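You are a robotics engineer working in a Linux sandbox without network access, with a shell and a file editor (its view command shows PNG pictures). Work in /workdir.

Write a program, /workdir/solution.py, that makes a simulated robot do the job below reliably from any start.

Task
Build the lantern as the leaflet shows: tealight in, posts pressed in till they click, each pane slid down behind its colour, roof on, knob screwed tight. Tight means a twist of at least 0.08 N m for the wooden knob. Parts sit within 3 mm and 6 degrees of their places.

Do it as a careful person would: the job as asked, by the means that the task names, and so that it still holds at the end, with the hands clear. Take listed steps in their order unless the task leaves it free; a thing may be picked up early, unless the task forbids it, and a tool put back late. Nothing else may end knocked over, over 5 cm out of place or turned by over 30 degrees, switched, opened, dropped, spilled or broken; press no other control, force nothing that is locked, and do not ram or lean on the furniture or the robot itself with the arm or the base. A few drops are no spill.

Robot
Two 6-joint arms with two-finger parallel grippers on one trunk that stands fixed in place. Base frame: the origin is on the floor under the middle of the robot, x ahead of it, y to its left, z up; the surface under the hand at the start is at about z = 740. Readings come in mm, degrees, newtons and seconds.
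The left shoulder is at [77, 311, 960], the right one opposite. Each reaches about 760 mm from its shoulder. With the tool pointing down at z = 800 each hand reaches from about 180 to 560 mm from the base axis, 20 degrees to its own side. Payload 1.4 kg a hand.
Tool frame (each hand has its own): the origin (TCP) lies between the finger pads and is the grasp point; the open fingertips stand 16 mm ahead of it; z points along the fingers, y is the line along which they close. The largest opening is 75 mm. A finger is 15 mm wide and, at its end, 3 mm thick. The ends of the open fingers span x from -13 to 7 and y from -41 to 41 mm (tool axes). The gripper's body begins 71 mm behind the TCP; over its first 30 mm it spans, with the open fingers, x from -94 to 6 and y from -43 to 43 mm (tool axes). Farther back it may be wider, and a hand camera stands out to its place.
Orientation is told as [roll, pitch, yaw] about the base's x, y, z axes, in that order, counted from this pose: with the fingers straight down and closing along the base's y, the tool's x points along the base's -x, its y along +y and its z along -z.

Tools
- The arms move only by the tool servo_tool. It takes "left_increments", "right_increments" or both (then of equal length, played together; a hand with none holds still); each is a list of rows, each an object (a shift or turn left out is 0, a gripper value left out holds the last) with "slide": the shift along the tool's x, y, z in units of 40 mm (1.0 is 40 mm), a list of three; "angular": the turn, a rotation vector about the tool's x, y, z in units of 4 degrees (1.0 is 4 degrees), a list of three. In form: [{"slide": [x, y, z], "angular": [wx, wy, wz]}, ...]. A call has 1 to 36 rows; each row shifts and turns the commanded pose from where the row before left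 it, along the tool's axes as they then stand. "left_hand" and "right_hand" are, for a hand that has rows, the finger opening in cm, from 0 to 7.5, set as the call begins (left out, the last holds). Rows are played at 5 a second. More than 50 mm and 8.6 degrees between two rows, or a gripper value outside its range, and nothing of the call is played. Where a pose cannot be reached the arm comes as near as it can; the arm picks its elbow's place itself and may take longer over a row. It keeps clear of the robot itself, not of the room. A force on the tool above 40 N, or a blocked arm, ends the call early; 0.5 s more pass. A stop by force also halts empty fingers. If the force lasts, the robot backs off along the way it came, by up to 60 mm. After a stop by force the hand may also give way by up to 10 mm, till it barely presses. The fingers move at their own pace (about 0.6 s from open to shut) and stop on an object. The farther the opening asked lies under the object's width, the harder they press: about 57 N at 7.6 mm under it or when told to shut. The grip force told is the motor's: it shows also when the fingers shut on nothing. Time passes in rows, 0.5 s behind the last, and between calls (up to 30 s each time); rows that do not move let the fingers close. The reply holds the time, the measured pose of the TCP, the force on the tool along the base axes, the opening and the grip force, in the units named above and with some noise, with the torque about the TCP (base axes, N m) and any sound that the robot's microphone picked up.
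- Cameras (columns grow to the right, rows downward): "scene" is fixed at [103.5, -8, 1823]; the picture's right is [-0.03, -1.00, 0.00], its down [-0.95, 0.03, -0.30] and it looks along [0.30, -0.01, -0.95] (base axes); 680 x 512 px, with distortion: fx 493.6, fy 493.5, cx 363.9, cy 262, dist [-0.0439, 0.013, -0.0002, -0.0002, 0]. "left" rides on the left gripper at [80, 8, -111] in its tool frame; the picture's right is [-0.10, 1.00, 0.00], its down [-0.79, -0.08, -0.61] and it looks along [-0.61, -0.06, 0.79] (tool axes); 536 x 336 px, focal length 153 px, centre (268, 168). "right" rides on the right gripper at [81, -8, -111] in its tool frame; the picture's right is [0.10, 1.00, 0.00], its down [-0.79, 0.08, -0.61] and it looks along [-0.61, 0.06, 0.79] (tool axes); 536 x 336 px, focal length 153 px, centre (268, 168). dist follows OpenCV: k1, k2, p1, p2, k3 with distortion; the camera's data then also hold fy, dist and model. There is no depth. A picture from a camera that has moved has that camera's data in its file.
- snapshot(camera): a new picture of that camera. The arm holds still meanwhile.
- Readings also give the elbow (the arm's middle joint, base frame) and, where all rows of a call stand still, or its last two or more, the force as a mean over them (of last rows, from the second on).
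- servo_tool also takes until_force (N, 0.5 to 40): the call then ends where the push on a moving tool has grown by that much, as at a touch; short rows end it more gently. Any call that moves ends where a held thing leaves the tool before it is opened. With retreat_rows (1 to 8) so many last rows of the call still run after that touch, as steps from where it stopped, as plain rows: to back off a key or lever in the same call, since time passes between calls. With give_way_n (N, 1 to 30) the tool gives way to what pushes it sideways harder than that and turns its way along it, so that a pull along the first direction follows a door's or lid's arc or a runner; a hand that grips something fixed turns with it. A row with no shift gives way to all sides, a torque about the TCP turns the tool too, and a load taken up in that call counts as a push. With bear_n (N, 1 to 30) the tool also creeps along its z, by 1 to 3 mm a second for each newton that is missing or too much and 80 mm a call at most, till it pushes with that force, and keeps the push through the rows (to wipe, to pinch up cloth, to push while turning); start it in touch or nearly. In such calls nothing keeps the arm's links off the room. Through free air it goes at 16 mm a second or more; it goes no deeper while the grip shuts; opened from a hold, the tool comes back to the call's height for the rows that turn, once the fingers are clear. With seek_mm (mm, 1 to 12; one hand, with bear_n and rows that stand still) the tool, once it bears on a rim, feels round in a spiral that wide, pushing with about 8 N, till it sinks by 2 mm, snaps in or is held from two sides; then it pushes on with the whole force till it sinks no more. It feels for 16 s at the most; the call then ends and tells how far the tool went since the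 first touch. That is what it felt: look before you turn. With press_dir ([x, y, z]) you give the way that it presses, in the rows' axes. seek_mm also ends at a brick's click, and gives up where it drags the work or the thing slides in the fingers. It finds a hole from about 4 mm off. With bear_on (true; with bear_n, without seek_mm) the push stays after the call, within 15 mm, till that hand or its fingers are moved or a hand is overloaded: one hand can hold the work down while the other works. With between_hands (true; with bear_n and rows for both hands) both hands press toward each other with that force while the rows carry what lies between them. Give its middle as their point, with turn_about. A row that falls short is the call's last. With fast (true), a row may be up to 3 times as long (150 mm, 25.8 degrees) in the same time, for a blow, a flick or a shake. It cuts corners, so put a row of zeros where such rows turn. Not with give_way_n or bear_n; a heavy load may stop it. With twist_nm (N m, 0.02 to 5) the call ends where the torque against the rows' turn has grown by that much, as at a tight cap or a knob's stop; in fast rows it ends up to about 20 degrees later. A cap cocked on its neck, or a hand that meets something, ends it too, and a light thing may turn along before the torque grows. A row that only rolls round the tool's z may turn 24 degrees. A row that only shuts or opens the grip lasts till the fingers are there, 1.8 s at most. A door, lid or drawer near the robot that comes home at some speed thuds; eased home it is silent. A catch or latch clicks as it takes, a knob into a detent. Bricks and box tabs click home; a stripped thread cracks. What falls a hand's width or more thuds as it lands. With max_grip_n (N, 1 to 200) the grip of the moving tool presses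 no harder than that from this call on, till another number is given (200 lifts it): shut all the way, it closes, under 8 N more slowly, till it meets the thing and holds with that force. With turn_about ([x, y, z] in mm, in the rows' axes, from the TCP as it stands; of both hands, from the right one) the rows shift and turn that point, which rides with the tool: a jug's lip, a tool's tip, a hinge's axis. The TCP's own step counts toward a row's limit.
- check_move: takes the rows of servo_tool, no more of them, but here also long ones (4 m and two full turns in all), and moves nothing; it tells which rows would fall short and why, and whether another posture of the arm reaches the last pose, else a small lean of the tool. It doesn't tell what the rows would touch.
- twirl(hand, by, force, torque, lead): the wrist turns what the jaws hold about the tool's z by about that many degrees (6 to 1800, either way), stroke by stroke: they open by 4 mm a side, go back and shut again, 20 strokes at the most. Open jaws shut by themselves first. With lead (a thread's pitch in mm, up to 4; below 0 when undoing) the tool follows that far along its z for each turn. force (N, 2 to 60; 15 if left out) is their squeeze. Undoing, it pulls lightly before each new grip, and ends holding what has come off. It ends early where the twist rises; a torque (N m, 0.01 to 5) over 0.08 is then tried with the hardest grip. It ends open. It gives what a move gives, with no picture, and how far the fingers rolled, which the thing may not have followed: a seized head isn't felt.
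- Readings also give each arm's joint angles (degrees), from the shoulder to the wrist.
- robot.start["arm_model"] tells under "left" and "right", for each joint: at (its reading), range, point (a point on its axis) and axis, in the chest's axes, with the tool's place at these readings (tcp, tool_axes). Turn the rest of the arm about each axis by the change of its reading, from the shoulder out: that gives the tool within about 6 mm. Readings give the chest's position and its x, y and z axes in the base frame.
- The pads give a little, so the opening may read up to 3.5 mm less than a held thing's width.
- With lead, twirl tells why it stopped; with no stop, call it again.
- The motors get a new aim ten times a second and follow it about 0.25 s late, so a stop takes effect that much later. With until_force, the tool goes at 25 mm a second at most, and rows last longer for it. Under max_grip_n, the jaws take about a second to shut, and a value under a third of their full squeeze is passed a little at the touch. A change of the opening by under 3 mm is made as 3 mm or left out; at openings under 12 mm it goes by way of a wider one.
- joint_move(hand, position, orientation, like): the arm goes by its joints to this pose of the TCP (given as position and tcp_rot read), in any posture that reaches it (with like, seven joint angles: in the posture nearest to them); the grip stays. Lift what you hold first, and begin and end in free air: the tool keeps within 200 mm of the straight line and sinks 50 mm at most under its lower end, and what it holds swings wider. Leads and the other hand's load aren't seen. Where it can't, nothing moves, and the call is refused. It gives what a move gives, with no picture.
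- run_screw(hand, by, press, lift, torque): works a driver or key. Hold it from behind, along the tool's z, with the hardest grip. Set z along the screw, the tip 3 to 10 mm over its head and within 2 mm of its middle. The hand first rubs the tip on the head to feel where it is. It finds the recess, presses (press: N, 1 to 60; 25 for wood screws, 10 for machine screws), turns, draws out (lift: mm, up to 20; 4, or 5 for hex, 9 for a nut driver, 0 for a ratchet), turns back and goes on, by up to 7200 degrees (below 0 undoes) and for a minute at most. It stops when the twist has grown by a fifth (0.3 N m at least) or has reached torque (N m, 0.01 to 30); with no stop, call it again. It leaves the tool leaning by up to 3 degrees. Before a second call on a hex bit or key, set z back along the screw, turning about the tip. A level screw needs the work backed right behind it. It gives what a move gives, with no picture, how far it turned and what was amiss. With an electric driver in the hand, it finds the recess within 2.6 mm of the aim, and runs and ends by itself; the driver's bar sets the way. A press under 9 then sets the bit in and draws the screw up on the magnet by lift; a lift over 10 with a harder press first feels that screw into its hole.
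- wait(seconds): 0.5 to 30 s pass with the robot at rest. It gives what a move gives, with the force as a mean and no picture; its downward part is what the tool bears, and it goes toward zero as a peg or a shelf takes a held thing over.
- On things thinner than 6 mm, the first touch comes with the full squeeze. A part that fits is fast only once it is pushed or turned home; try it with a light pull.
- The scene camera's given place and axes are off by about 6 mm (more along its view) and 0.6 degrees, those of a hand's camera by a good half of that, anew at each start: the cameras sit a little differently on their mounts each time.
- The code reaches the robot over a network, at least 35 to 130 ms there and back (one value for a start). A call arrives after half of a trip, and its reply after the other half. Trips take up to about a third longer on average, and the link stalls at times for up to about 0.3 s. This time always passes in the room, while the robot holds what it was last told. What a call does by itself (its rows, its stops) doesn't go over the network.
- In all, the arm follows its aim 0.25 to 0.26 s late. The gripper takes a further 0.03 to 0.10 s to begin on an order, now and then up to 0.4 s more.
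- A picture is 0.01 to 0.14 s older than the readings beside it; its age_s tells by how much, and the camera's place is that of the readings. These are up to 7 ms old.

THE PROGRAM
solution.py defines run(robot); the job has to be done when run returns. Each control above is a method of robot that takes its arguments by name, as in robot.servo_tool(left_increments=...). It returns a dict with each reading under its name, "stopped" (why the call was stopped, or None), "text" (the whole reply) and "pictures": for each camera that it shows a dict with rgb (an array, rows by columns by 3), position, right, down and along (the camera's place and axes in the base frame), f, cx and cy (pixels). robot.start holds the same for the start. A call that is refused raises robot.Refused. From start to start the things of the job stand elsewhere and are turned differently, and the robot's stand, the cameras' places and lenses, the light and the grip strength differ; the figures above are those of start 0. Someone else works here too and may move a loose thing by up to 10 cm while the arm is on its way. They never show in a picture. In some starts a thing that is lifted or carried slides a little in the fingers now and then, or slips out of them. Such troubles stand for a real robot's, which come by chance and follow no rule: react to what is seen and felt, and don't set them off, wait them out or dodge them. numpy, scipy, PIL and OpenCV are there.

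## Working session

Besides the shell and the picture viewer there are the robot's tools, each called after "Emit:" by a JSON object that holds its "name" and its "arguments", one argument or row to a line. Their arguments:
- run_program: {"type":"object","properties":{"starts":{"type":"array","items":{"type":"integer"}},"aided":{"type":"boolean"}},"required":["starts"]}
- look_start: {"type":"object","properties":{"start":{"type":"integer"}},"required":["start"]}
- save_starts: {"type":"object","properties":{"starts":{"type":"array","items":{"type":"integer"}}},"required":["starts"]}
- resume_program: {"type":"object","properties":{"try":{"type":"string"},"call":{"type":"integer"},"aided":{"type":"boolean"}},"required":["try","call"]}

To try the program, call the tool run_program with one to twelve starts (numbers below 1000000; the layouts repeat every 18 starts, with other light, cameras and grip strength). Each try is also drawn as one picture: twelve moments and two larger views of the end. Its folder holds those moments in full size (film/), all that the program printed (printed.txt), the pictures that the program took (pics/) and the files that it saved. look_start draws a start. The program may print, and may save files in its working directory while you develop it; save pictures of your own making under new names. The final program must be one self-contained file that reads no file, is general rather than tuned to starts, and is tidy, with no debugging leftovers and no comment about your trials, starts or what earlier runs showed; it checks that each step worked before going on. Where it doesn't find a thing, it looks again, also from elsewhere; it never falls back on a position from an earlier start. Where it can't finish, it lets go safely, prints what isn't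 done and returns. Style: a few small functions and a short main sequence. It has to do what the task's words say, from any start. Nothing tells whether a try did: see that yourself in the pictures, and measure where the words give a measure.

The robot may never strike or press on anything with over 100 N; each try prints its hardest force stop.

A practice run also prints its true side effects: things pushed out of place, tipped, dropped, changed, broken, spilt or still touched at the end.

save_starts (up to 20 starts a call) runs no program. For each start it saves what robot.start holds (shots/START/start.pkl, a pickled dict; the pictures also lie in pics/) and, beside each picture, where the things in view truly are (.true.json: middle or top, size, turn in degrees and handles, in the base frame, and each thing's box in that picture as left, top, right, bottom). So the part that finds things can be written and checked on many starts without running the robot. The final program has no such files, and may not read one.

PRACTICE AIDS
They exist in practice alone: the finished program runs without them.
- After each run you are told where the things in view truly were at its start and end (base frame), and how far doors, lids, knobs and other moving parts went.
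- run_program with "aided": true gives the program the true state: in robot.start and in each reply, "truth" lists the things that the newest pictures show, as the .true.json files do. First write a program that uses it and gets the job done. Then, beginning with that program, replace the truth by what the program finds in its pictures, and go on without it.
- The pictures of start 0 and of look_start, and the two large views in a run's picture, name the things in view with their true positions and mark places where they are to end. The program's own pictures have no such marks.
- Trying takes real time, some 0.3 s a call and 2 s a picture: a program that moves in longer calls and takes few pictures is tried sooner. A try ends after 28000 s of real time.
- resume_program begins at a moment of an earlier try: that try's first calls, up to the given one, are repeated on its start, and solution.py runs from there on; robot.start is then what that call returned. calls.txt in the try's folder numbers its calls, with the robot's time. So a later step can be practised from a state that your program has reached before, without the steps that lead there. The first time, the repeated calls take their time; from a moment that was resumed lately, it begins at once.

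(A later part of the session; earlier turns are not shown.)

View /workdir/tmp/z0.png

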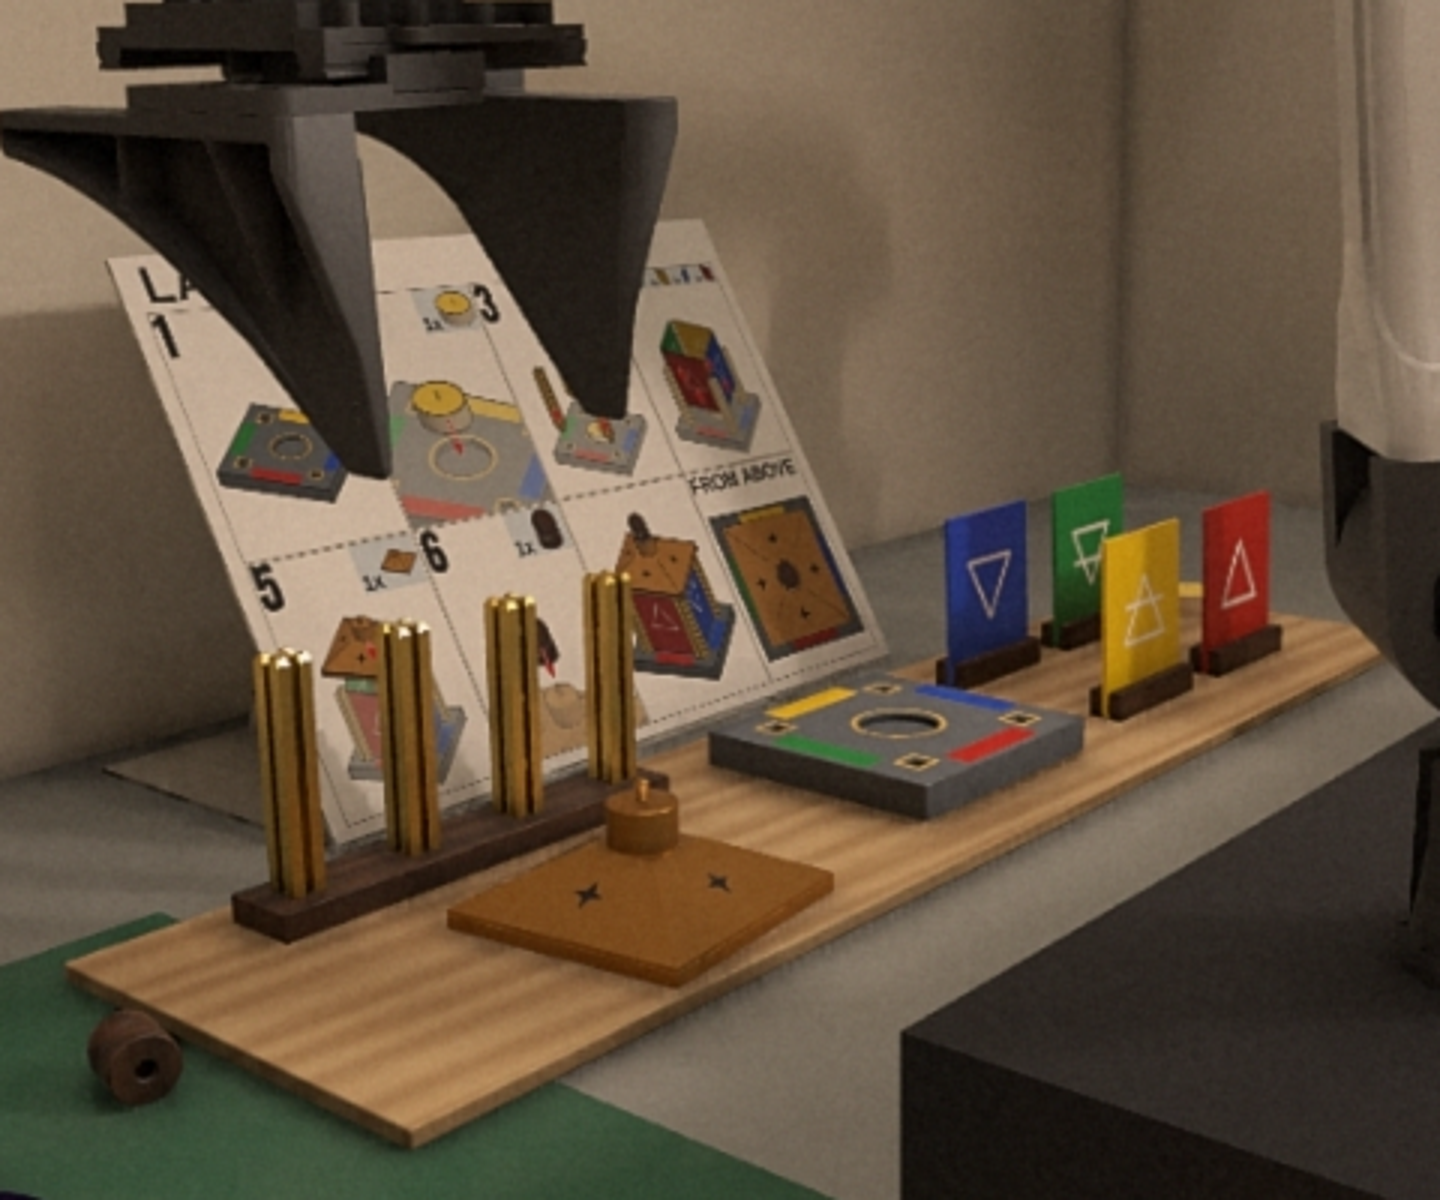

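View /workdir/tmp/z1.png

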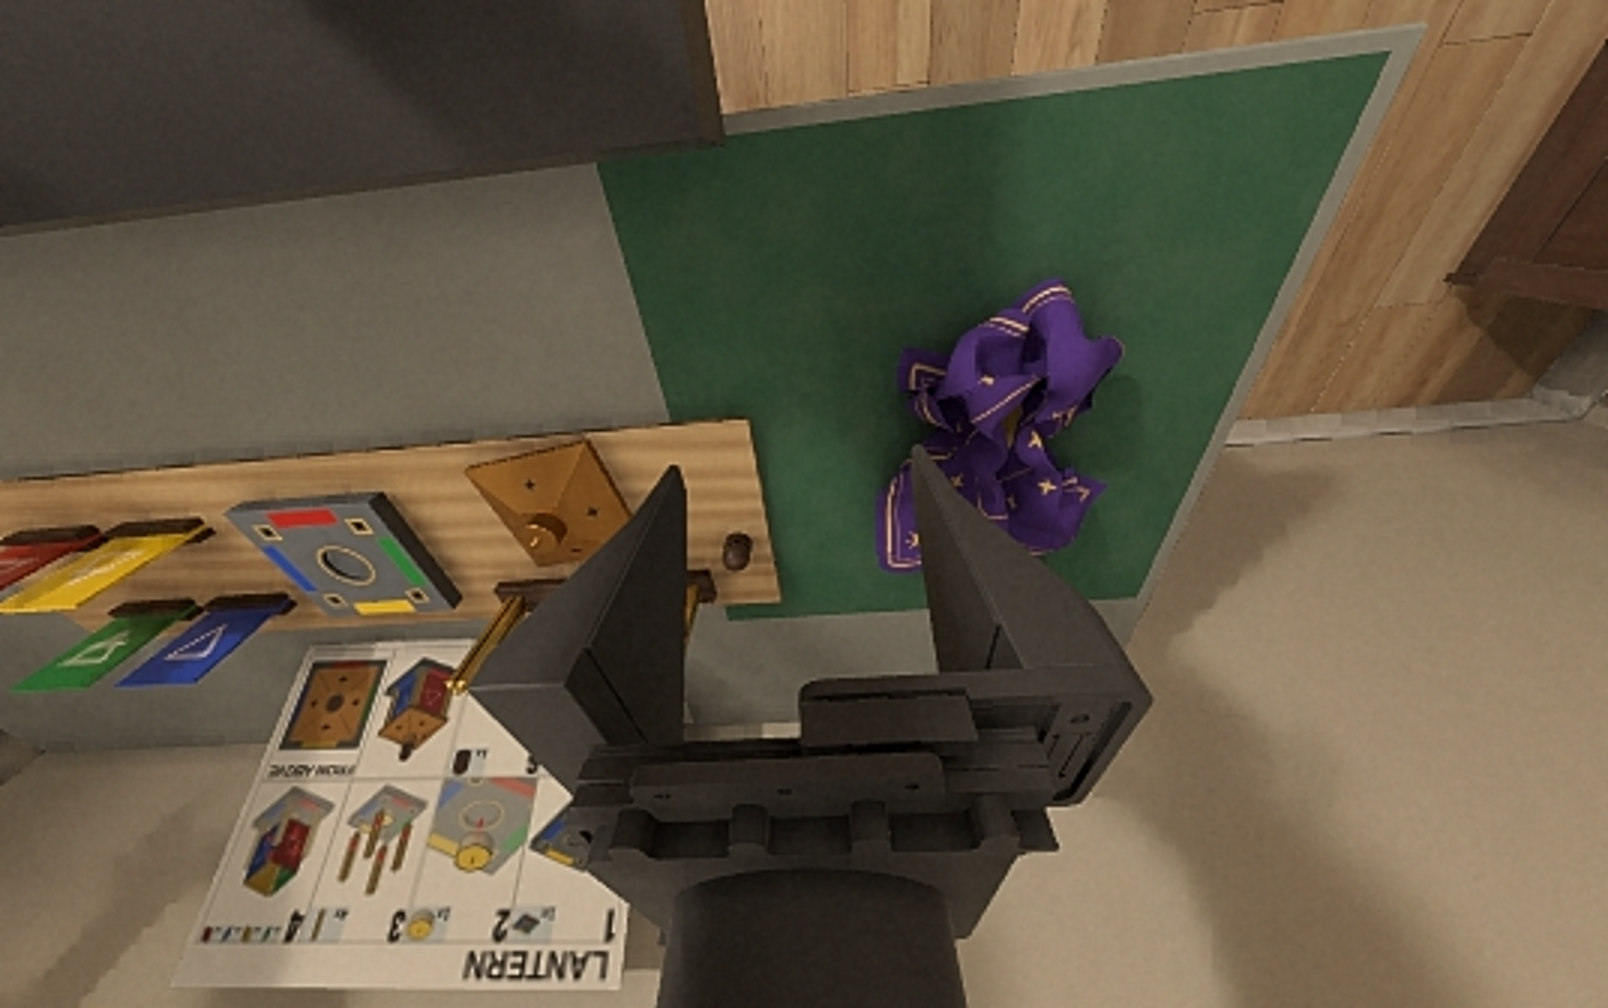

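View /workdir/runs/002_start1/pics/000_scene.png

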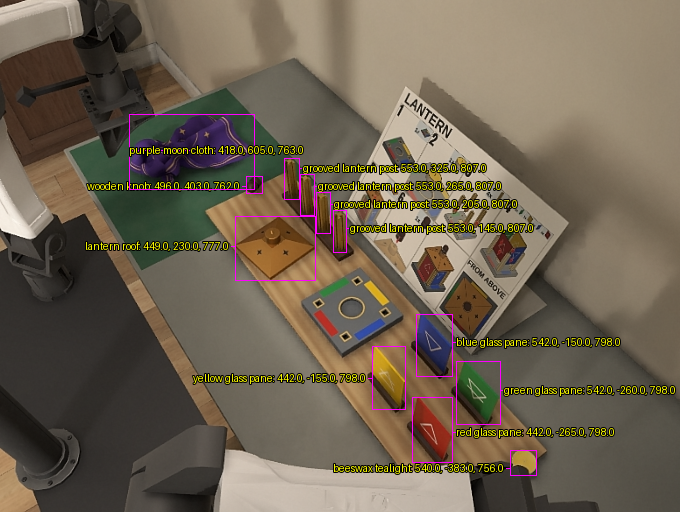

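```bash
mkdir -p /workdir/dev && cd /workdir/dev && cat > kin.py <<'E'
import numpy as np
from scipy.spatial.transform import Rotation as Rot

DOWN = np.diag([-1.0, 1.0, -1.0])


def rot(v):
    return Rot.from_rotvec(np.radians(v)).as_matrix()


def rotvec(R):
    return np.degrees(Rot.from_matrix(R).as_rotvec())


def pose(R=np.eye(3), p=(0, 0, 0)):
    T = np.eye(4)
    T[:3, :3], T[:3, 3] = R, p
    return T


def inv(T):
    return pose(T[:3, :3].T, -T[:3, :3].T @ T[:3, 3])


def apply(T, p):
    return np.asarray(p, float) @ T[:3, :3].T + T[:3, 3]


def tool(yaw=0, lean=0, side=0):
    """fingers down, leaned forward about the closing axis, then turned about the vertical"""
    return rot([0, 0, yaw]) @ rot([side, 0, 0]) @ rot([0, -lean, 0]) @ DOWN


class Kin:
    def __init__(self, start, side):
        m = start["arm_model"][side]
        use = [0, 1, 3, 4, 5, 6]
        self.at = np.array(m["at"])[use]
        self.range = np.array(m["range"])[use]
        self.point = np.array(m["point"])[use] + start["chest position"]
        self.axis = np.array(m["axis"])[use]
        self.axis /= np.linalg.norm(self.axis, axis=1)[:, None]
        self.home = pose(Rot.from_matrix(np.array(m["tool_axes"]).T).as_matrix(), np.add(m["tcp"], start["chest position"]))

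    def fk(self, q):
        T = np.eye(4)
        P, A = [], []
        for p, a, R in zip(self.point, self.axis, rot(self.axis * (q - self.at)[:, None])):
            P.append(apply(T, p))
            A.append(T[:3, :3] @ a)
            T = T @ pose(R, p - R @ p)
        T = T @ self.home
        A = np.array(A)
        J = np.vstack([np.radians(np.cross(A, T[:3, 3] - np.array(P))).T, A.T])
        return T, J

    def ik(self, goal, q=None):
        q = self.at.copy() if q is None else np.array(q, float)
        w = np.array([1, 1, 1, 4, 4, 4.0])
        for _ in range(40):
            T, J = self.fk(q)
            e = np.r_[goal[:3, 3] - T[:3, 3], rotvec(goal[:3, :3] @ T[:3, :3].T)] * w
            if np.linalg.norm(e) < 0.05:
                break
            J = J * w[:, None]
            d = np.linalg.solve(J.T @ J + 0.05 * np.eye(6), J.T @ e)
            q = np.clip(q + d * min(1, 25 / np.abs(d).max()), self.range[:, 0], self.range[:, 1])
            q[2] = max(q[2], 16)
        return q, np.linalg.norm(e)

    def margin(self, goal, q=None):
        q, e = self.ik(goal, q)
        if e > 0.5:
            return -e, q
        lo = self.range[:, 0].copy()
        lo[2] = 20
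        return min((q - lo).min(), (self.range[:, 1] - q).min()), q
E
cat > reach.py <<'E'
import pickle
from kin import *
np.set_printoptions(precision=0,suppress=True,linewidth=200)
s=pickle.load(open('../shots/1/start.pkl','rb'))
K={k:Kin(s,k) for k in ('left','right')}
def table(side,p,yaws,leans=(0,15,30,45,60,75,90)):
    print(side,p)
    for y in yaws:
        print('  yaw %4d'%y,' '.join('%4.0f'%max(K[side].margin(pose(tool(y,l),p))[0],-9) for l in leans))
if __name__=='__main__':
    L=(-60,-45,-30,-15,0,15,30,45,60,75,90)
    print(L)
    table('left',(485,10,940),(-150,-120,-90,-60,-30,0,30,60,90),L)
    table('left',(530,-35,860),(-90,0,90),L)
    table('left',(553,145,860),(-90,0,90),L)
    table('right',(530,10,965),(-90,90),L)
    table('right',(485,55,965),(0,180),L)
    table('right',(542,-150,840),(-90,90),L)
    table('right',(442,-265,840),(-90,90),L)
E
python3 reach.py
```

```text
(-60, -45, -30, -15, 0, 15, 30, 45, 60, 75, 90)
left (485, 10, 940)
  yaw -150   14   15   14    7   -9   -9   -9   -9   -9   -9   -9
  yaw -120   -9   -9   -9   -9   -9   -9   -9   -9   -9   -9   -9
  yaw  -90   -9   -9   -9   -9   -9   -9   17   37   34   22   14
  yaw  -60   -9   -9   -9   -9   -9   -9   37   64   60   54   20
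  yaw  -30   -9   -9   -9   -9   -9   -9   42   70   63   48   17
  yaw    0   -9   -9   -9   -9   -9   -9   33   58   51   44   22
  yaw   30   -9   -9   -9   -9   -9   -9    7   23   30   15    5
  yaw   60   -9   -9   -9   -9   -9   -9   -9   -9   -9   -9   -9
  yaw   90   -9    3    3    2   -9   -9   -9   -9   -9   -9   -9
left (530, -35, 860)
  yaw  -90   -9   -9   -9   -9   -9   -9   -9   28   36   24   18
  yaw    0   -9   -9   -9   -9   -9   -9   14   49   51   44   19
  yaw   90   -9   -5    0   -7   -9   -9   -9   -9   -9   -9   -9
left (553, 145, 860)
  yaw  -90   -9   -9   -9   -9   -9    8   19   26   28   13   -9
  yaw    0   -9   -9   -9   -9   -9   24   56   73   59   34    2
  yaw   90   28   27   23   18    8   -9   -9   -9   -9   -9   -9
right (530, 10, 965)
  yaw  -90   -9    2    3   -9   -9   -9   -9   -9   -9   -9   -9
  yaw   90   -9   -9   -9   -9   -9   -9   -9   -9   34   22   15
right (485, 55, 965)
  yaw    0   -9   -9   -9   -9   -9   -9   -9   38   47   38   33
  yaw  180   -9   -9   -9   -9   -9   -9   -9   -9   -9   -9   -9
right (542, -150, 840)
  yaw  -90   28   28   24   20   16    4   -9   -9   -9   -9   -9
  yaw   90   -9   -9   -9   -9    4   19   27   32   28   13   -9
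right (442, -265, 840)
  yaw  -90   20   31   36   36   29   23   14    4   -9   -9   -9
  yaw   90    3   17   27   33   36   33   26   17    3   -9   -9
```

```bash
cd /workdir/dev && cat > exp_common.py <<'E'
import pickle, time
np.set_printoptions(precision=1, suppress=True, linewidth=200)

def read_pose(r, side):
    return pose(Rot.from_euler("xyz", r[side + "_tcp_rot"], degrees=True).as_matrix() @ DOWN, r[side + "_position"])

class Arm:
    def __init__(self, robot, side):
        self.robot, self.side = robot, side
        self.r = robot.start
        self.cmd = read_pose(self.r, side)
        self.kin = Kin(robot.start, side)
    @property
    def T(self):
        return read_pose(self.r, self.side)
    def rows(self, goal, step=30, turn=7):
        d = inv(self.cmd) @ goal
        n = max(1, int(np.ceil(max(np.linalg.norm(d[:3, 3]) / step, np.linalg.norm(rotvec(d[:3, :3])) / turn))))
        v = rotvec(d[:3, :3]) / n
        return [{"slide": (rot(v * k).T @ d[:3, 3] / n / 40).tolist(), "angular": (v / 4).tolist()} for k in range(n)]
    def go(self, goal, step=30, turn=7, hand=None, still=0, **kw):
        rows = self.rows(goal, step, turn) + [{"slide": [0, 0, 0]}] * still
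        if hand is not None:
            kw[self.side + "_hand"] = hand / 10
        for i in range(0, len(rows), 36):
            self.r = self.robot.servo_tool(**{self.side + "_increments": rows[i:i + 36]}, **kw)
        self.cmd = goal
        return self.r
    def show(self, tag=""):
        T = self.T
        print(tag, "t %.1f" % self.r["t"], "pos", T[:3, 3], "err", T[:3, 3] - self.cmd[:3, 3], "rot err", rotvec(T[:3, :3] @ self.cmd[:3, :3].T),
              "F", self.r[self.side + "_wrist_force"], "w", self.r[self.side + "_grip_width"], self.r["stopped"], list(self.r.get("pictures") or {}))
E
cat > e1.py <<'E'
def run(robot):
    L, R = Arm(robot, "left"), Arm(robot, "right")
    pics = {}
    def snap(name, cam):
        r = robot.snapshot(camera=cam)
        pics[name] = r
        return r
    L.go(pose(tool(-20, 20), (380, 200, 980))); L.show("a"); print(L.r["text"])
    for i in range(3):
        L.go(L.cmd); L.show("still")
    L.go(pose(tool(-35, 20), (450, 20, 880))); L.show("b")
    r = snap("base1", "left"); print(r["text"])
    for d in [(1,0,0)]*4+[(-1,0,0)]*6+[(0,1,0)]*4+[(0,-1,0)]*6+[(0,0,1)]*4+[(0,0,-1)]*6:
        L.go(pose(p=d) @ L.cmd); L.show(str(d))
    L.go(pose(tool(-35, 0), (440, 60, 810))); L.show("c")
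    snap("base2", "left")
    L.go(pose(tool(-35, 30), (520, 0, 830))); L.show("d")
    snap("base3", "left")
    snap("scene", "scene")
    L.go(pose(tool(0, 30), (500, 150, 950))); L.show("e")
    L.go(pose(tool(0, 45), (503, 145, 890))); L.show("e")
    snap("post1", "left")
    L.go(pose(tool(0, 45), (503, 145, 850))); L.show("f")
    snap("post2", "left")
    snap("scene2", "scene")
    L.go(pose(tool(0, 45), (503, 145, 950))); L.show("g")
    pickle.dump(pics, open("e1.pkl", "wb"))
E
cat kin.py exp_common.py e1.py > ../solution.py
```

```text
(no output)
```

Emit:
{"name": "run_program", "arguments": {
  "starts": [0],
  "aided": true
}}

```text
start 0: the program ran to its end; ended at 43 s after 48 calls; force stops 0; side effects: none; picture: runs/003_start0/film.png
truly, at the start (base frame, mm): beeswax tealight middle [429.0, -436.0, 747.0], turned -18.0 degrees; red glass pane middle [392.0, -265.0, 798.0], turned -90.0 degrees; blue glass pane middle [492.0, -150.0, 798.0], turned -90.0 degrees; yellow glass pane middle [392.0, -155.0, 798.0], turned -90.0 degrees; green glass pane middle [492.0, -260.0, 798.0], turned -90.0 degrees; lantern roof middle [399.0, 230.0, 777.0], turned -82.0 degrees; grooved lantern post middle [503.0, 325.0, 807.0], turned -90.0 degrees; grooved lantern post middle [503.0, 265.0, 807.0], turned -90.0 degrees; grooved lantern post middle [503.0, 205.0, 807.0], turned -90.0 degrees; grooved lantern post middle [503.0, 145.0, 807.0], turned -90.0 degrees; wooden knob middle [455.0, 380.0, 766.0], turned -90.0 degrees; purple moon cloth middle [368.0, 605.0, 763.0], its own corners [[300.0, 643.0, 740.0], [287.0, 532.0, 741.0], [507.0, 514.0, 740.0], [426.0, 714.0, 740.0]], 38% lying open
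truly, at the end (base frame, mm): beeswax tealight middle [429.0, -436.0, 747.0], turned -18.0 degrees; red glass pane middle [392.0, -265.0, 798.0], turned -90.0 degrees; blue glass pane middle [492.0, -150.0, 798.0], turned -90.0 degrees; yellow glass pane middle [392.0, -155.0, 798.0], turned -90.0 degrees; green glass pane middle [492.0, -260.0, 798.0], turned -90.0 degrees; lantern roof middle [399.0, 230.0, 777.0], turned -82.0 degrees; grooved lantern post middle [503.0, 325.0, 807.0], turned -90.0 degrees; grooved lantern post middle [503.0, 265.0, 807.0], turned -90.0 degrees; grooved lantern post middle [503.0, 205.0, 807.0], turned -90.0 degrees; grooved lantern post middle [503.0, 145.0, 807.0], turned -90.0 degrees; lantern leaflet middle [675.0, 49.0, 873.0], turned -92.0 degrees; slate lantern base middle [435.0, 10.0, 759.0], turned -90.0 degrees; lantern board middle [435.0, 10.0, 752.0], turned -90.0 degrees
.1 pos [446.4  22.2 877.9] err [-1.6  0.2 -2.1] rot err [ 0.2  0.5 -0. ] F [1.2, -1.5, 0.7] w 75.0 None []
(0, -1, 0) t 22.0 pos [447.1  20.8 879.5] err [-0.9 -0.2 -0.5] rot err [ 0.   0.2 -0.1] F [1.5, -1.2, 0.7] w 75.0 None []
(0, -1, 0) t 23.0 pos [447.9  19.7 880.3] err [-0.1 -0.3  0.3] rot err [-0.1  0.1 -0.1] F [-3.6, 2.9, -1.3] w 75.0 None []
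(0, -1, 0) t 23.8 pos [448.1  18.5 880.4] err [ 0.1 -0.5  0.4] rot err [-0.1  0.1 -0.2] F [-4.1, 3.5, -0.3] w 75.0 None []
(0, -1, 0) t 24.6 pos [447.4  17.2 880.3] err [-0.6 -0.8  0.3] rot err [ 0.  -0.  -0.4] F [-6.7, 4.2, -0.7] w 75.0 None []
(0, 0, 1) t 25.5 pos [448.   17.3 880.6] err [ 0.  -0.7 -0.4] rot err [-0.1 -0.  -0.3] F [-4.0, 2.9, -0.7] w 75.0 None []
(0, 0, 1) t 26.3 pos [447.3  17.5 881.2] err [-0.7 -0.5 -0.8] rot err [-0.1  0.1 -0.3] F [-1.3, 0.5, -0.8] w 75.0 None []
(0, 0, 1) t 27.2 pos [448.   17.  882.3] err [ 0.  -1.  -0.7] rot err [-0.1 -0.  -0.3] F [2.0, -0.7, 0.1] w 75.0 None []
(0, 0, 1) t 28.0 pos [448.1  17.3 883.2] err [ 0.1 -0.7 -0.8] rot err [-0.1  0.1 -0.3] F [-2.8, 1.5, -0.2] w 75.0 None []
(0, 0, -1) t 28.8 pos [448.1  17.2 883.3] err [ 0.1 -0.8  0.3] rot err [-0.1  0.1 -0.3] F [-3.0, 2.4, -1.5] w 75.0 None []
(0, 0, -1) t 29.7 pos [447.3  17.9 881.8] err [-0.7 -0.1 -0.2] rot err [ 0.   0.2 -0.3] F [-2.0, 0.4, 0.2] w 75.0 None []
(0, 0, -1) t 30.5 pos [447.3  17.9 881.8] err [-0.7 -0.1  0.8] rot err [ 0.   0.2 -0.3] F [-0.7, 1.1, 0.8] w 75.0 None []
(0, 0, -1) t 31.4 pos [446.7  17.9 880.8] err [-1.3 -0.1  0.8] rot err [ 0.1  0.2 -0.3] F [-3.3, 2.9, 0.3] w 75.0 None []
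(0, 0, -1) t 32.2 pos [447.1  17.6 880.3] err [-0.9 -0.4  1.3] rot err [ 0.1  0.2 -0.3] F [-1.5, 0.4, 1.0] w 75.0 None []
(0, 0, -1) t 33.1 pos [446.7  17.5 879.2] err [-1.3 -0.5  1.2] rot err [ 0.1  0.2 -0.4] F [1.1, -0.5, 1.2] w 75.0 None []
c t 34.3 pos [439.4  59.7 810.8] err [-0.6 -0.3  0.8] rot err [-0.4 -0.2  0.1] F [-8.4, 4.7, -0.1] w 75.0 None []
d t 36.1 pos [517.4   0.8 827.8] err [-2.6  0.8 -2.2] rot err [ 0.6  0.2 -0.2] F [8.2, -4.9, -0.4] w 75.0 None []
e t 38.5 pos [499.5 149.5 947.3] err [-0.5 -0.5 -2.7] rot err [ 0.3  0.1 -0.6] F [-0.3, 0.5, -2.8] w 75.0 None []
e t 39.7 pos [502.3 144.4 888. ] err [-0.7 -0.6 -2. ] rot err [-0.4  0.5 -0. ] F [5.1, -2.1, -0.1] w 75.0 None []
f t 40.9 pos [501.4 144.  851. ] err [-1.6 -1.   1. ] rot err [-0.5  0.2 -0.1] F [-0.2, 0.4, 2.7] w 75.0 None []
g t 42.6 pos [502.4 143.5 948. ] err [-0.6 -1.5 -2. ] rot err [-0.4  0.3 -0.2] F [1.2, 0.4, -4.1] w 75.0 None []
```

```bash
cd /workdir; ls -R runs/003_start0 | head -60; head -50 runs/003_start0/printed.txt | cut -c1-200; head -5 runs/003_start0/calls.txt | cut -c1-300
```

```text
runs/003_start0:
calls.txt
e1.pkl
film
film.png
pics
printed.txt
solution.py

runs/003_start0/film:
00_0s.png
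01_5s.png
02_11s.png
03_11s.png
04_16s.png
05_21s.png
06_26s.png
07_31s.png
08_36s.png
09_36s.png
10_41s.png
11_43s.png

runs/003_start0/pics:
000_left.json
000_left.png
000_right.json
000_right.png
000_scene.json
000_scene.png
007_left.json
007_left.png
044_left.json
044_left.png
046_left.json
046_left.png
047_scene.json
047_scene.png
050_left.json
050_left.png
052_left.json
052_left.png
053_scene.json
053_scene.png
a t 2.6 pos [378.4 199.4 979.6] err [-1.6 -0.6 -0.4] rot err [-0.2  0.4 -0.3] F [-2.8, 0.9, -2.1] w 75.0 None []
t: 2.6
left_position: [378.4, 199.4, 979.6]
left_tcp_rot: [-0.3, -19.7, -20.2]
left_wrist_force: [-2.8, 0.9, -2.1]
left_wrist_torque: [-0.02, 0.03, -0.05]
left_grip_width: 75.0
left_grip_force: 0.0
left_joint angles: [17.2, 4.8, 0.0, 99.4, 56.1, 88.7, -2.8]
left_elbow: [100.1, 287.0, 1223.1]
right_position: [265.3, -459.5, 1021.1]
right_tcp_rot: [-0.5, 0.1, -0.4]
right_wrist_force: [1.0, -0.2, 0.4]
right_wrist_torque: [-0.01, -0.02, 0.03]
right_grip_width: 75.0
right_grip_force: 0.1
right_joint angles: [-32.3, 5.6, 0.0, 89.3, 84.8, 90.5, -32.0]
right_elbow: [98.9, -324.9, 1223.0]
left joints allow a turn about the tool's z of: [120.0, -120.0]
chest position: [0.1, 0.3, 960.1]
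chest axes: [[1.0, 0.0, 0.0], [0.0, 1.0, 0.0], [0.0, 0.0, 1.0]]
still t 3.4 pos [378.4 199.3 979.6] err [-1.6 -0.7 -0.4] rot err [-0.2  0.4 -0.3] F [-3.3, 1.8, -1.3] w 75.0 None []
still t 4.3 pos [378.4 199.2 979.6] err [-1.6 -0.8 -0.4] rot err [-0.2  0.4 -0.3] F [-3.8, 0.4, -1.4] w 75.0 None []
still t 5.1 pos [378.5 199.2 979.6] err [-1.5 -0.8 -0.4] rot err [-0.2  0.4 -0.3] F [-2.4, 1.1, -1.1] w 75.0 None []
b t 7.4 pos [449.8  19.4 881.1] err [-0.2 -0.6  1.1] rot err [-0.1 -0.  -0. ] F [-3.6, 2.7, 0.4] w 75.0 None []
taken
(1, 0, 0) t 8.3 pos [450.8  18.9 881.3] err [-0.2 -1.1  1.3] rot err [-0.2 -0.1  0.1] F [-5.8, 3.3, -0.9] w 75.0 None []
(1, 0, 0) t 9.2 pos [452.4  18.6 881.5] err [ 0.4 -1.4  1.5] rot err [-0.2 -0.1  0.1] F [2.1, -0.9, 0.7] w 75.0 None []
(1, 0, 0) t 10.0 pos [452.5  18.5 881.5] err [-0.5 -1.5  1.5] rot err [-0.2 -0.1  0.1] F [-5.2, 3.6, 0.0] w 75.0 None []
(1, 0, 0) t 10.9 pos [454.3  18.  881.4] err [ 0.3 -2.   1.4] rot err [-0.2 -0.1  0.2] F [-5.6, 2.9, 0.0] w 75.0 None []
(-1, 0, 0) t 11.7 pos [453.5  19.  880.1] err [ 0.5 -1.   0.1] rot err [-0.1  0.1  0.2] F [1.1, -1.2, 1.4] w 75.0 None []
(-1, 0, 0) t 12.5 pos [451.   20.  878.3] err [-1.   0.  -1.7] rot err [0.2 0.5 0.1] F [5.1, -3.6, 0.8] w 75.0 None []
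(-1, 0, 0) t 13.4 pos [449.8  19.9 877.6] err [-1.2 -0.1 -2.4] rot err [0.3 0.5 0.1] F [5.1, -4.6, -0.1] w 75.0 None []
(-1, 0, 0) t 14.2 pos [448.6  20.6 878.3] err [-1.4  0.6 -1.7] rot err [ 0.2  0.5 -0. ] F [5.1, -2.5, 0.4] w 75.0 None []
(-1, 0, 0) t 15.1 pos [447.7  19.8 877.8] err [-1.3 -0.2 -2.2] rot err [ 0.2  0.5 -0.1] F [5.3, -3.8, 0.2] w 75.0 None []
(-1, 0, 0) t 16.1 pos [447.1  20.3 877.9] err [-0.9  0.3 -2.1] rot err [ 0.2  0.5 -0.1] F [5.7, -3.8, 1.0] w 75.0 None []
(0, 1, 0) t 16.9 pos [447.   20.2 878.2] err [-1.  -0.8 -1.8] rot err [ 0.2  0.5 -0.1] F [5.4, -2.9, 0.1] w 75.0 None []
(0, 1, 0) t 17.8 pos [446.6  21.5 878.2] err [-1.4 -0.5 -1.8] rot err [ 0.2  0.5 -0. ] F [6.7, -5.3, 0.2] w 75.0 None []
(0, 1, 0) t 18.6 pos [446.4  22.4 878.2] err [-1.6 -0.6 -1.8] rot err [0.3 0.5 0.1] F [5.6, -4.5, 0.3] w 75.0 None []
(0, 1, 0) t 19.4 pos [446.5  23.7 877.9] err [-1.5 -0.3 -2.1] rot err [0.3 0.5 0.1] F [6.7, -5.5, -0.5] w 75.0 None []
(0, -1, 0) t 20.3 pos [446.8  23.2 878.1] err [-1.2  0.2 -1.9] rot err [0.2 0.5 0.1] F [-2.1, 0.7, -1.7] w 75.0 None []
(0, -1, 0) t 21.1 pos [446.4  22.2 877.9] err [-1.6  0.2 -2.1] rot err [ 0.2  0.5 -0. ] F [1.2, -1.5, 0.7] w 75.0 None []
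(0, -1, 0) t 22.0 pos [447.1  20.8 879.5] err [-0.9 -0.2 -0.5] rot err [ 0.   0.2 -0.1] F [1.5, -1.2, 0.7] w 75.0 None []
(0, -1, 0) t 23.0 pos [447.9  19.7 880.3] err [-0.1 -0.3  0.3] rot err [-0.1  0.1 -0.1] F [-3.6, 2.9, -1.3] w 75.0 None []
(0, -1, 0) t 23.8 pos [448.1  18.5 880.4] err [ 0.1 -0.5  0.4] rot err [-0.1  0.1 -0.2] F [-4.1, 3.5, -0.3] w 75.0 None []
(0, -1, 0) t 24.6 pos [447.4  17.2 880.3] err [-0.6 -0.8  0.3] rot err [ 0.  -0.  -0.4] F [-6.7, 4.2, -0.7] w 75.0 None []
(0, 0, 1) t 25.5 pos [448.   17.3 880.6] err [ 0.  -0.7 -0.4] rot err [-0.1 -0.  -0.3] F [-4.0, 2.9, -0.7] w 75.0 None []
(0, 0, 1) t 26.3 pos [447.3  17.5 881.2] err [-0.7 -0.5 -0.8] rot err [-0.1  0.1 -0.3] F [-1.3, 0.5, -0.8] w 75.0 None []
(0, 0, 1) t 27.2 pos [448.   17.  882.3] err [ 0.  -1.  -0.7] rot err [-0.1 -0.  -0.3] F [2.0, -0.7, 0.1] w 75.0 None []
(0, 0, 1) t 28.0 pos [448.1  17.3 883.2] err [ 0.1 -0.7 -0.8] rot err [-0.1  0.1 -0.3] F [-2.8, 1.5, -0.2] w 75.0 None []
1 2.6 s servo_tool
2 3.4 s servo_tool
3 4.3 s servo_tool
4 5.1 s servo_tool
5 7.4 s servo_tool
```

```bash
cd /workdir; cat > tmp/mont.py <<'E'
import sys
from PIL import Image, ImageDraw
# usage: mont.py out scale cols crop(x0,y0,x1,y1|-) files...
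out,sc,cols,crop=sys.argv[1],float(sys.argv[2]),int(sys.argv[3]),sys.argv[4]
ims=[]
for f in sys.argv[5:]:
    im=Image.open(f).convert('RGB')
    if crop!='-': im=im.crop(tuple(map(int,crop.split(','))))
    im=im.resize((int(im.width*sc),int(im.height*sc)),Image.BICUBIC)
    ImageDraw.Draw(im).text((3,3),f.split('/')[-1],fill=(255,255,0))
    ims.append(im)
w=max(i.width for i in ims);h=max(i.height for i in ims)
W=Image.new('RGB',(w*cols,h*((len(ims)+cols-1)//cols)))
for j,im in enumerate(ims): W.paste(im,((j%cols)*w,(j//cols)*h))
W.save(out)
E
cd runs/003_start0/pics; python3 /workdir/tmp/mont.py /workdir/tmp/a.png 2.6 2 110,20,430,260 007_left.png 044_left.png 046_left.png 052_left.png
```

```text
(no output)
```

View /workdir/tmp/a.png

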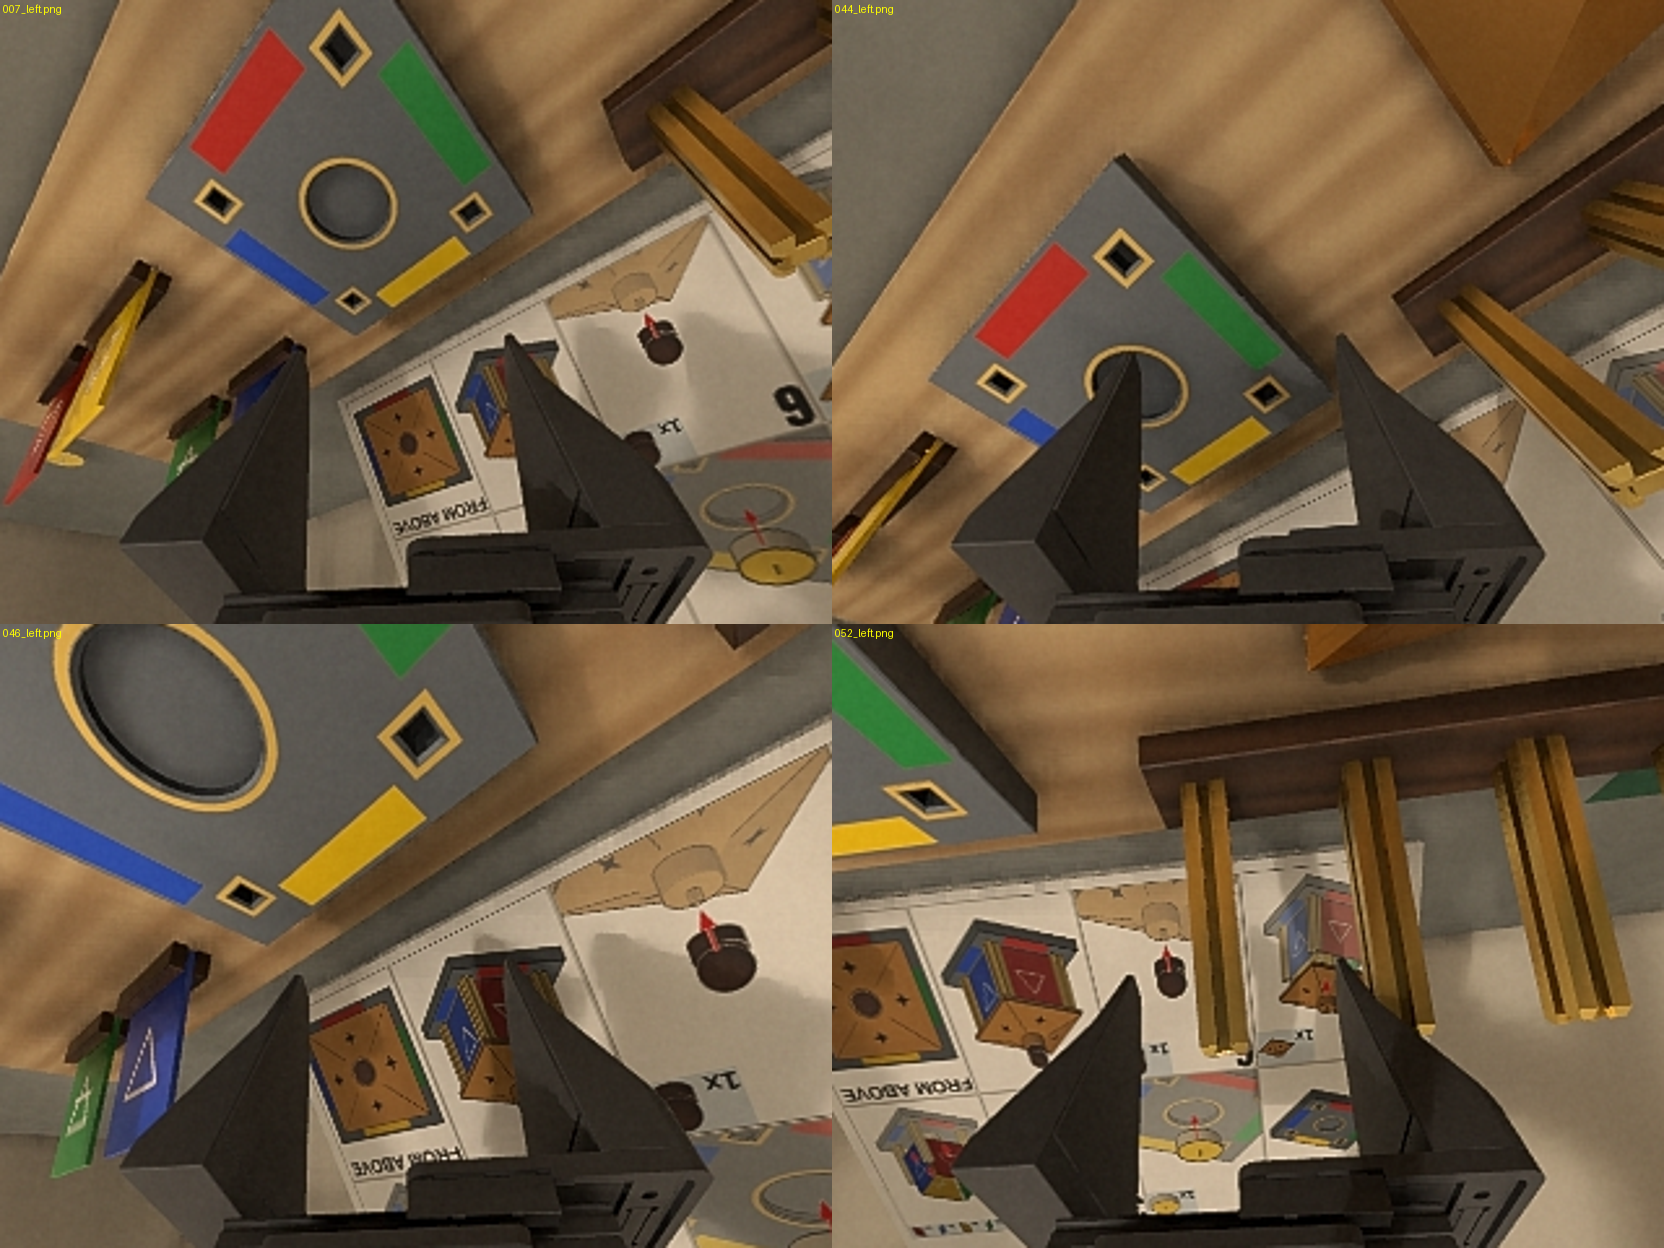

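```bash
cd /workdir/dev && cat > m1.py <<'E'
import pickle, cv2, numpy as np
from kin import *
np.set_printoptions(precision=2,suppress=True,linewidth=200)
d=pickle.load(open('../runs/003_start0/e1.pkl','rb'))
print(d['base2'].keys())
p=d['base2']['pictures']['left']
def px(x,y,ox=832,oy=0): return ((x-ox+.5)/2.6-.5+110,(y-oy+.5)/2.6-.5+20)
# sockets: near-left(-,+), near-right(-,-), far-left(+,+)
K=np.array([[p['f'],0,p['cx']-.5],[0,p['f'],p['cy']-.5],[0,0,1]])
obj=np.array([[-68,68,0],[-68,-68,0],[68,68,0],[0,0,0],[-45,45,0],[-45,-45,0],[45,45,0]],float)
img=np.array([px(1115,157),px(929,380),px(1325,392),px(1136,382),px(1123,258),px(1002,383),px(1266,394)])
ok,rv,tv=cv2.solvePnP(obj[[0,1,2,4,5,6]],img[[0,1,2,4,5,6]],K,None,flags=cv2.SOLVEPNP_IPPE)
R=cv2.Rodrigues(rv)[0]
print(cv2.projectPoints(obj,rv,tv,K,None)[0][:,0]-img)
print('cam',-R.T@tv[:,0]+[435,10,769],p['position'],rotvec(R.T@np.array([p['right'],p['down'],p['along']])))
p=d['base1']['pictures']['left']
img=np.array([px(147,197,0),px(532,209,0),px(356,333,0),px(341,48,0),px(218,202,0),px(471,212,0),px(353,300,0)])
obj=np.array([[-68,-68,0],[68,68,0],[68,-68,0],[-45,45,0],[-45,-45,0],[45,45,0],[45,-45,0]],float)
ok,rv,tv=cv2.solvePnP(obj,img,K,None,flags=cv2.SOLVEPNP_IPPE)
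R=cv2.Rodrigues(rv)[0]
print(cv2.projectPoints(obj,rv,tv,K,None)[0][:,0]-img)
print('cam',-R.T@tv[:,0]+[435,10,769],p['position'],rotvec(R.T@np.array([p['right'],p['down'],p['along']])))
g=np.mgrid[80:-80:960j,80:-80:960j]
P=np.stack([g[0],g[1],0*g[0]],-1)@R.T+tv[:,0]
uv=(P/P[...,2:])@K.T
im=cv2.remap(p['rgb'],uv[...,0].astype('f4'),uv[...,1].astype('f4'),cv2.INTER_CUBIC)
for k in range(0,961,60):
    im[k-1:k,::4]=255; im[::4,k-1:k]=255
cv2.imwrite('../tmp/a.png',im[...,::-1])
E
python3 m1.py
```

```text
dict_keys(['stopped', 'text', 'taken', 'truth', 'pictures'])
[[-1.49  2.61]
 [ 0.11 -0.74]
 [ 1.82  0.75]
 [ 0.07  1.65]
 [-0.49 -0.1 ]
 [-0.44 -0.8 ]
 [-0.12 -1.  ]]
cam [376.18 123.38 923.43] [377.8 113.  920.7] [ 1.75 -0.81 -0.28]
[[ 0.06  0.74]
 [-0.2   1.07]
 [-0.2   0.07]
 [-0.12 -0.37]
 [-0.11 -0.28]
 [ 0.27 -0.85]
 [ 0.28 -0.41]]
cam [359.12  98.35 958.92] [361.1  90.6 957.3] [ 3.05  0.22 -0.14]
```

View /workdir/tmp/a.png

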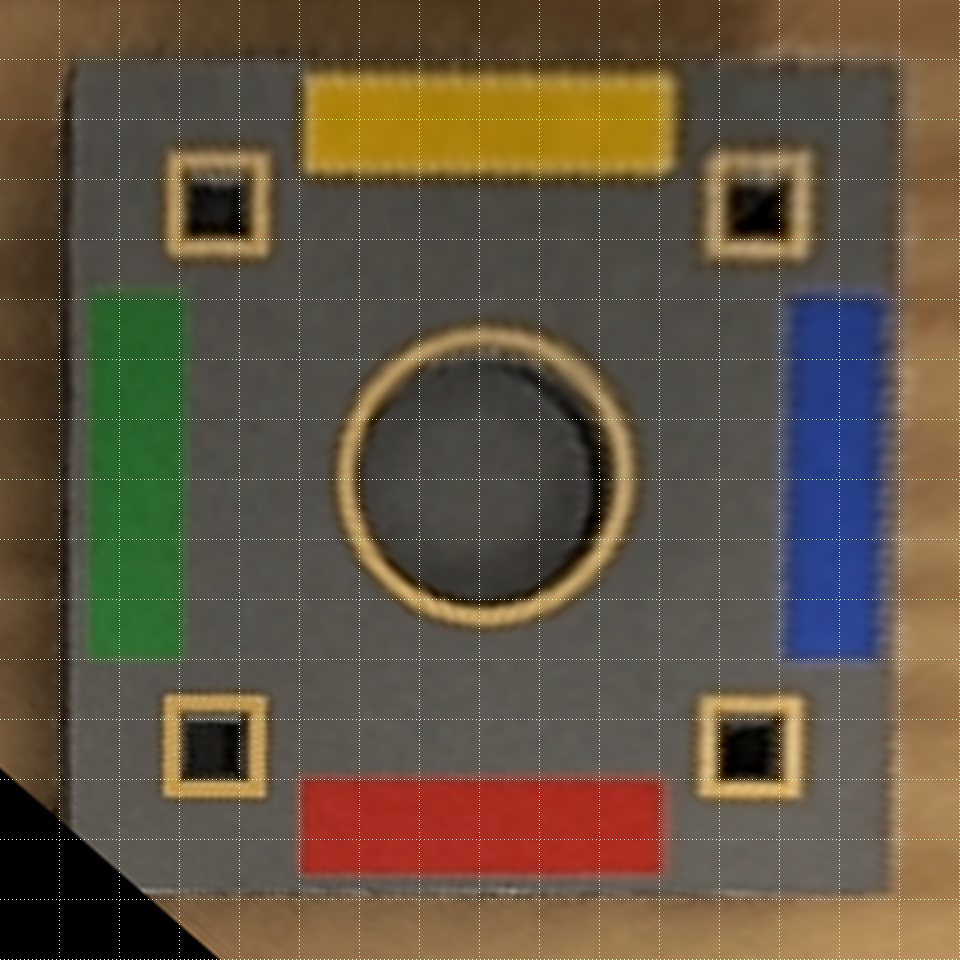

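```bash
cd /workdir/dev && cat > e2.py <<'E'
def run(robot):
    L, R = Arm(robot, "left"), Arm(robot, "right")
    truth = {t["name"]: t for t in robot.start["truth"]}
    B = np.array(truth["blue glass pane"]["centre"]) + [-57, 160, -29]
    log = []
    rng = np.random.default_rng(1)
    def snap(a, name):
        r = robot.snapshot(camera=a.side)
        log.append(dict(name=name, side=a.side, r=a.r, cmd=a.cmd, pic=r["pictures"][a.side], truth=r.get("truth")))
    for a, sg in ((L, 1), (R, -1)):
        home = a.cmd
        a.go(pose(tool(-20 * sg, 20), (350, 200 * sg, 1000)))
        n = 0
        while n < 22:
            T = pose(tool(sg * rng.uniform(-95, 20), rng.uniform(5, 65), rng.uniform(-10, 10)), B + [rng.uniform(-50, 50), rng.uniform(-50, 50), rng.uniform(150, 220)])
            m, q = a.kin.margin(T)
            if m < 15: continue
            cam = T @ pose(np.array([[0, 1, 0], [-.79, 0, -.61], [-.61, 0, .79]]).T, (80, 0, -111))
            c = apply(inv(cam), B)
            if c[1] / c[2] < -0.85 or c[1] / c[2] > -0.05: continue
            a.go(T, still=1); snap(a, "base"); n += 1
        for w in (50, 30, 16, 0, 75):
            a.go(a.cmd, hand=w, still=4); snap(a, "w%d" % w)
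        a.go(pose(tool(-20 * sg, 20), (350, 200 * sg, 1000)))
        if sg == 1:
            for y, l, p in ((0, 10, (0, 165, 160)), (-30, 10, (30, 220, 160)), (0, 0, (-30, 220, 120)), (0, 30, (-10, 220, 90)), (0, 0, (-40, 380, 120))):
                a.go(pose(tool(y, l), B + p), still=1); snap(a, "parts")
        else:
            for y, l, p in ((60, 20, (0, -200, 160)), (0, 10, (-20, -220, 160)), (0, 0, (-10, -400, 100))):
                a.go(pose(tool(y, l), B + p), still=1); snap(a, "parts")
        a.go(pose(tool(0, 0), (300, 300 * sg, 1000)))
        a.go(home)
    pickle.dump(dict(log=log, start=robot.start, B=B), open("log.pkl", "wb"))
E
cat kin.py exp_common.py e2.py > ../solution.py
cd ..; python3 tmp/mont.py tmp/a.png 2.2 3 190,130,350,230 shots/{0,1,2,3,4,5}/pics/000_left.png shots/{0,1,2,3,4,5}/pics/000_right.png
```

```text
(no output)
```

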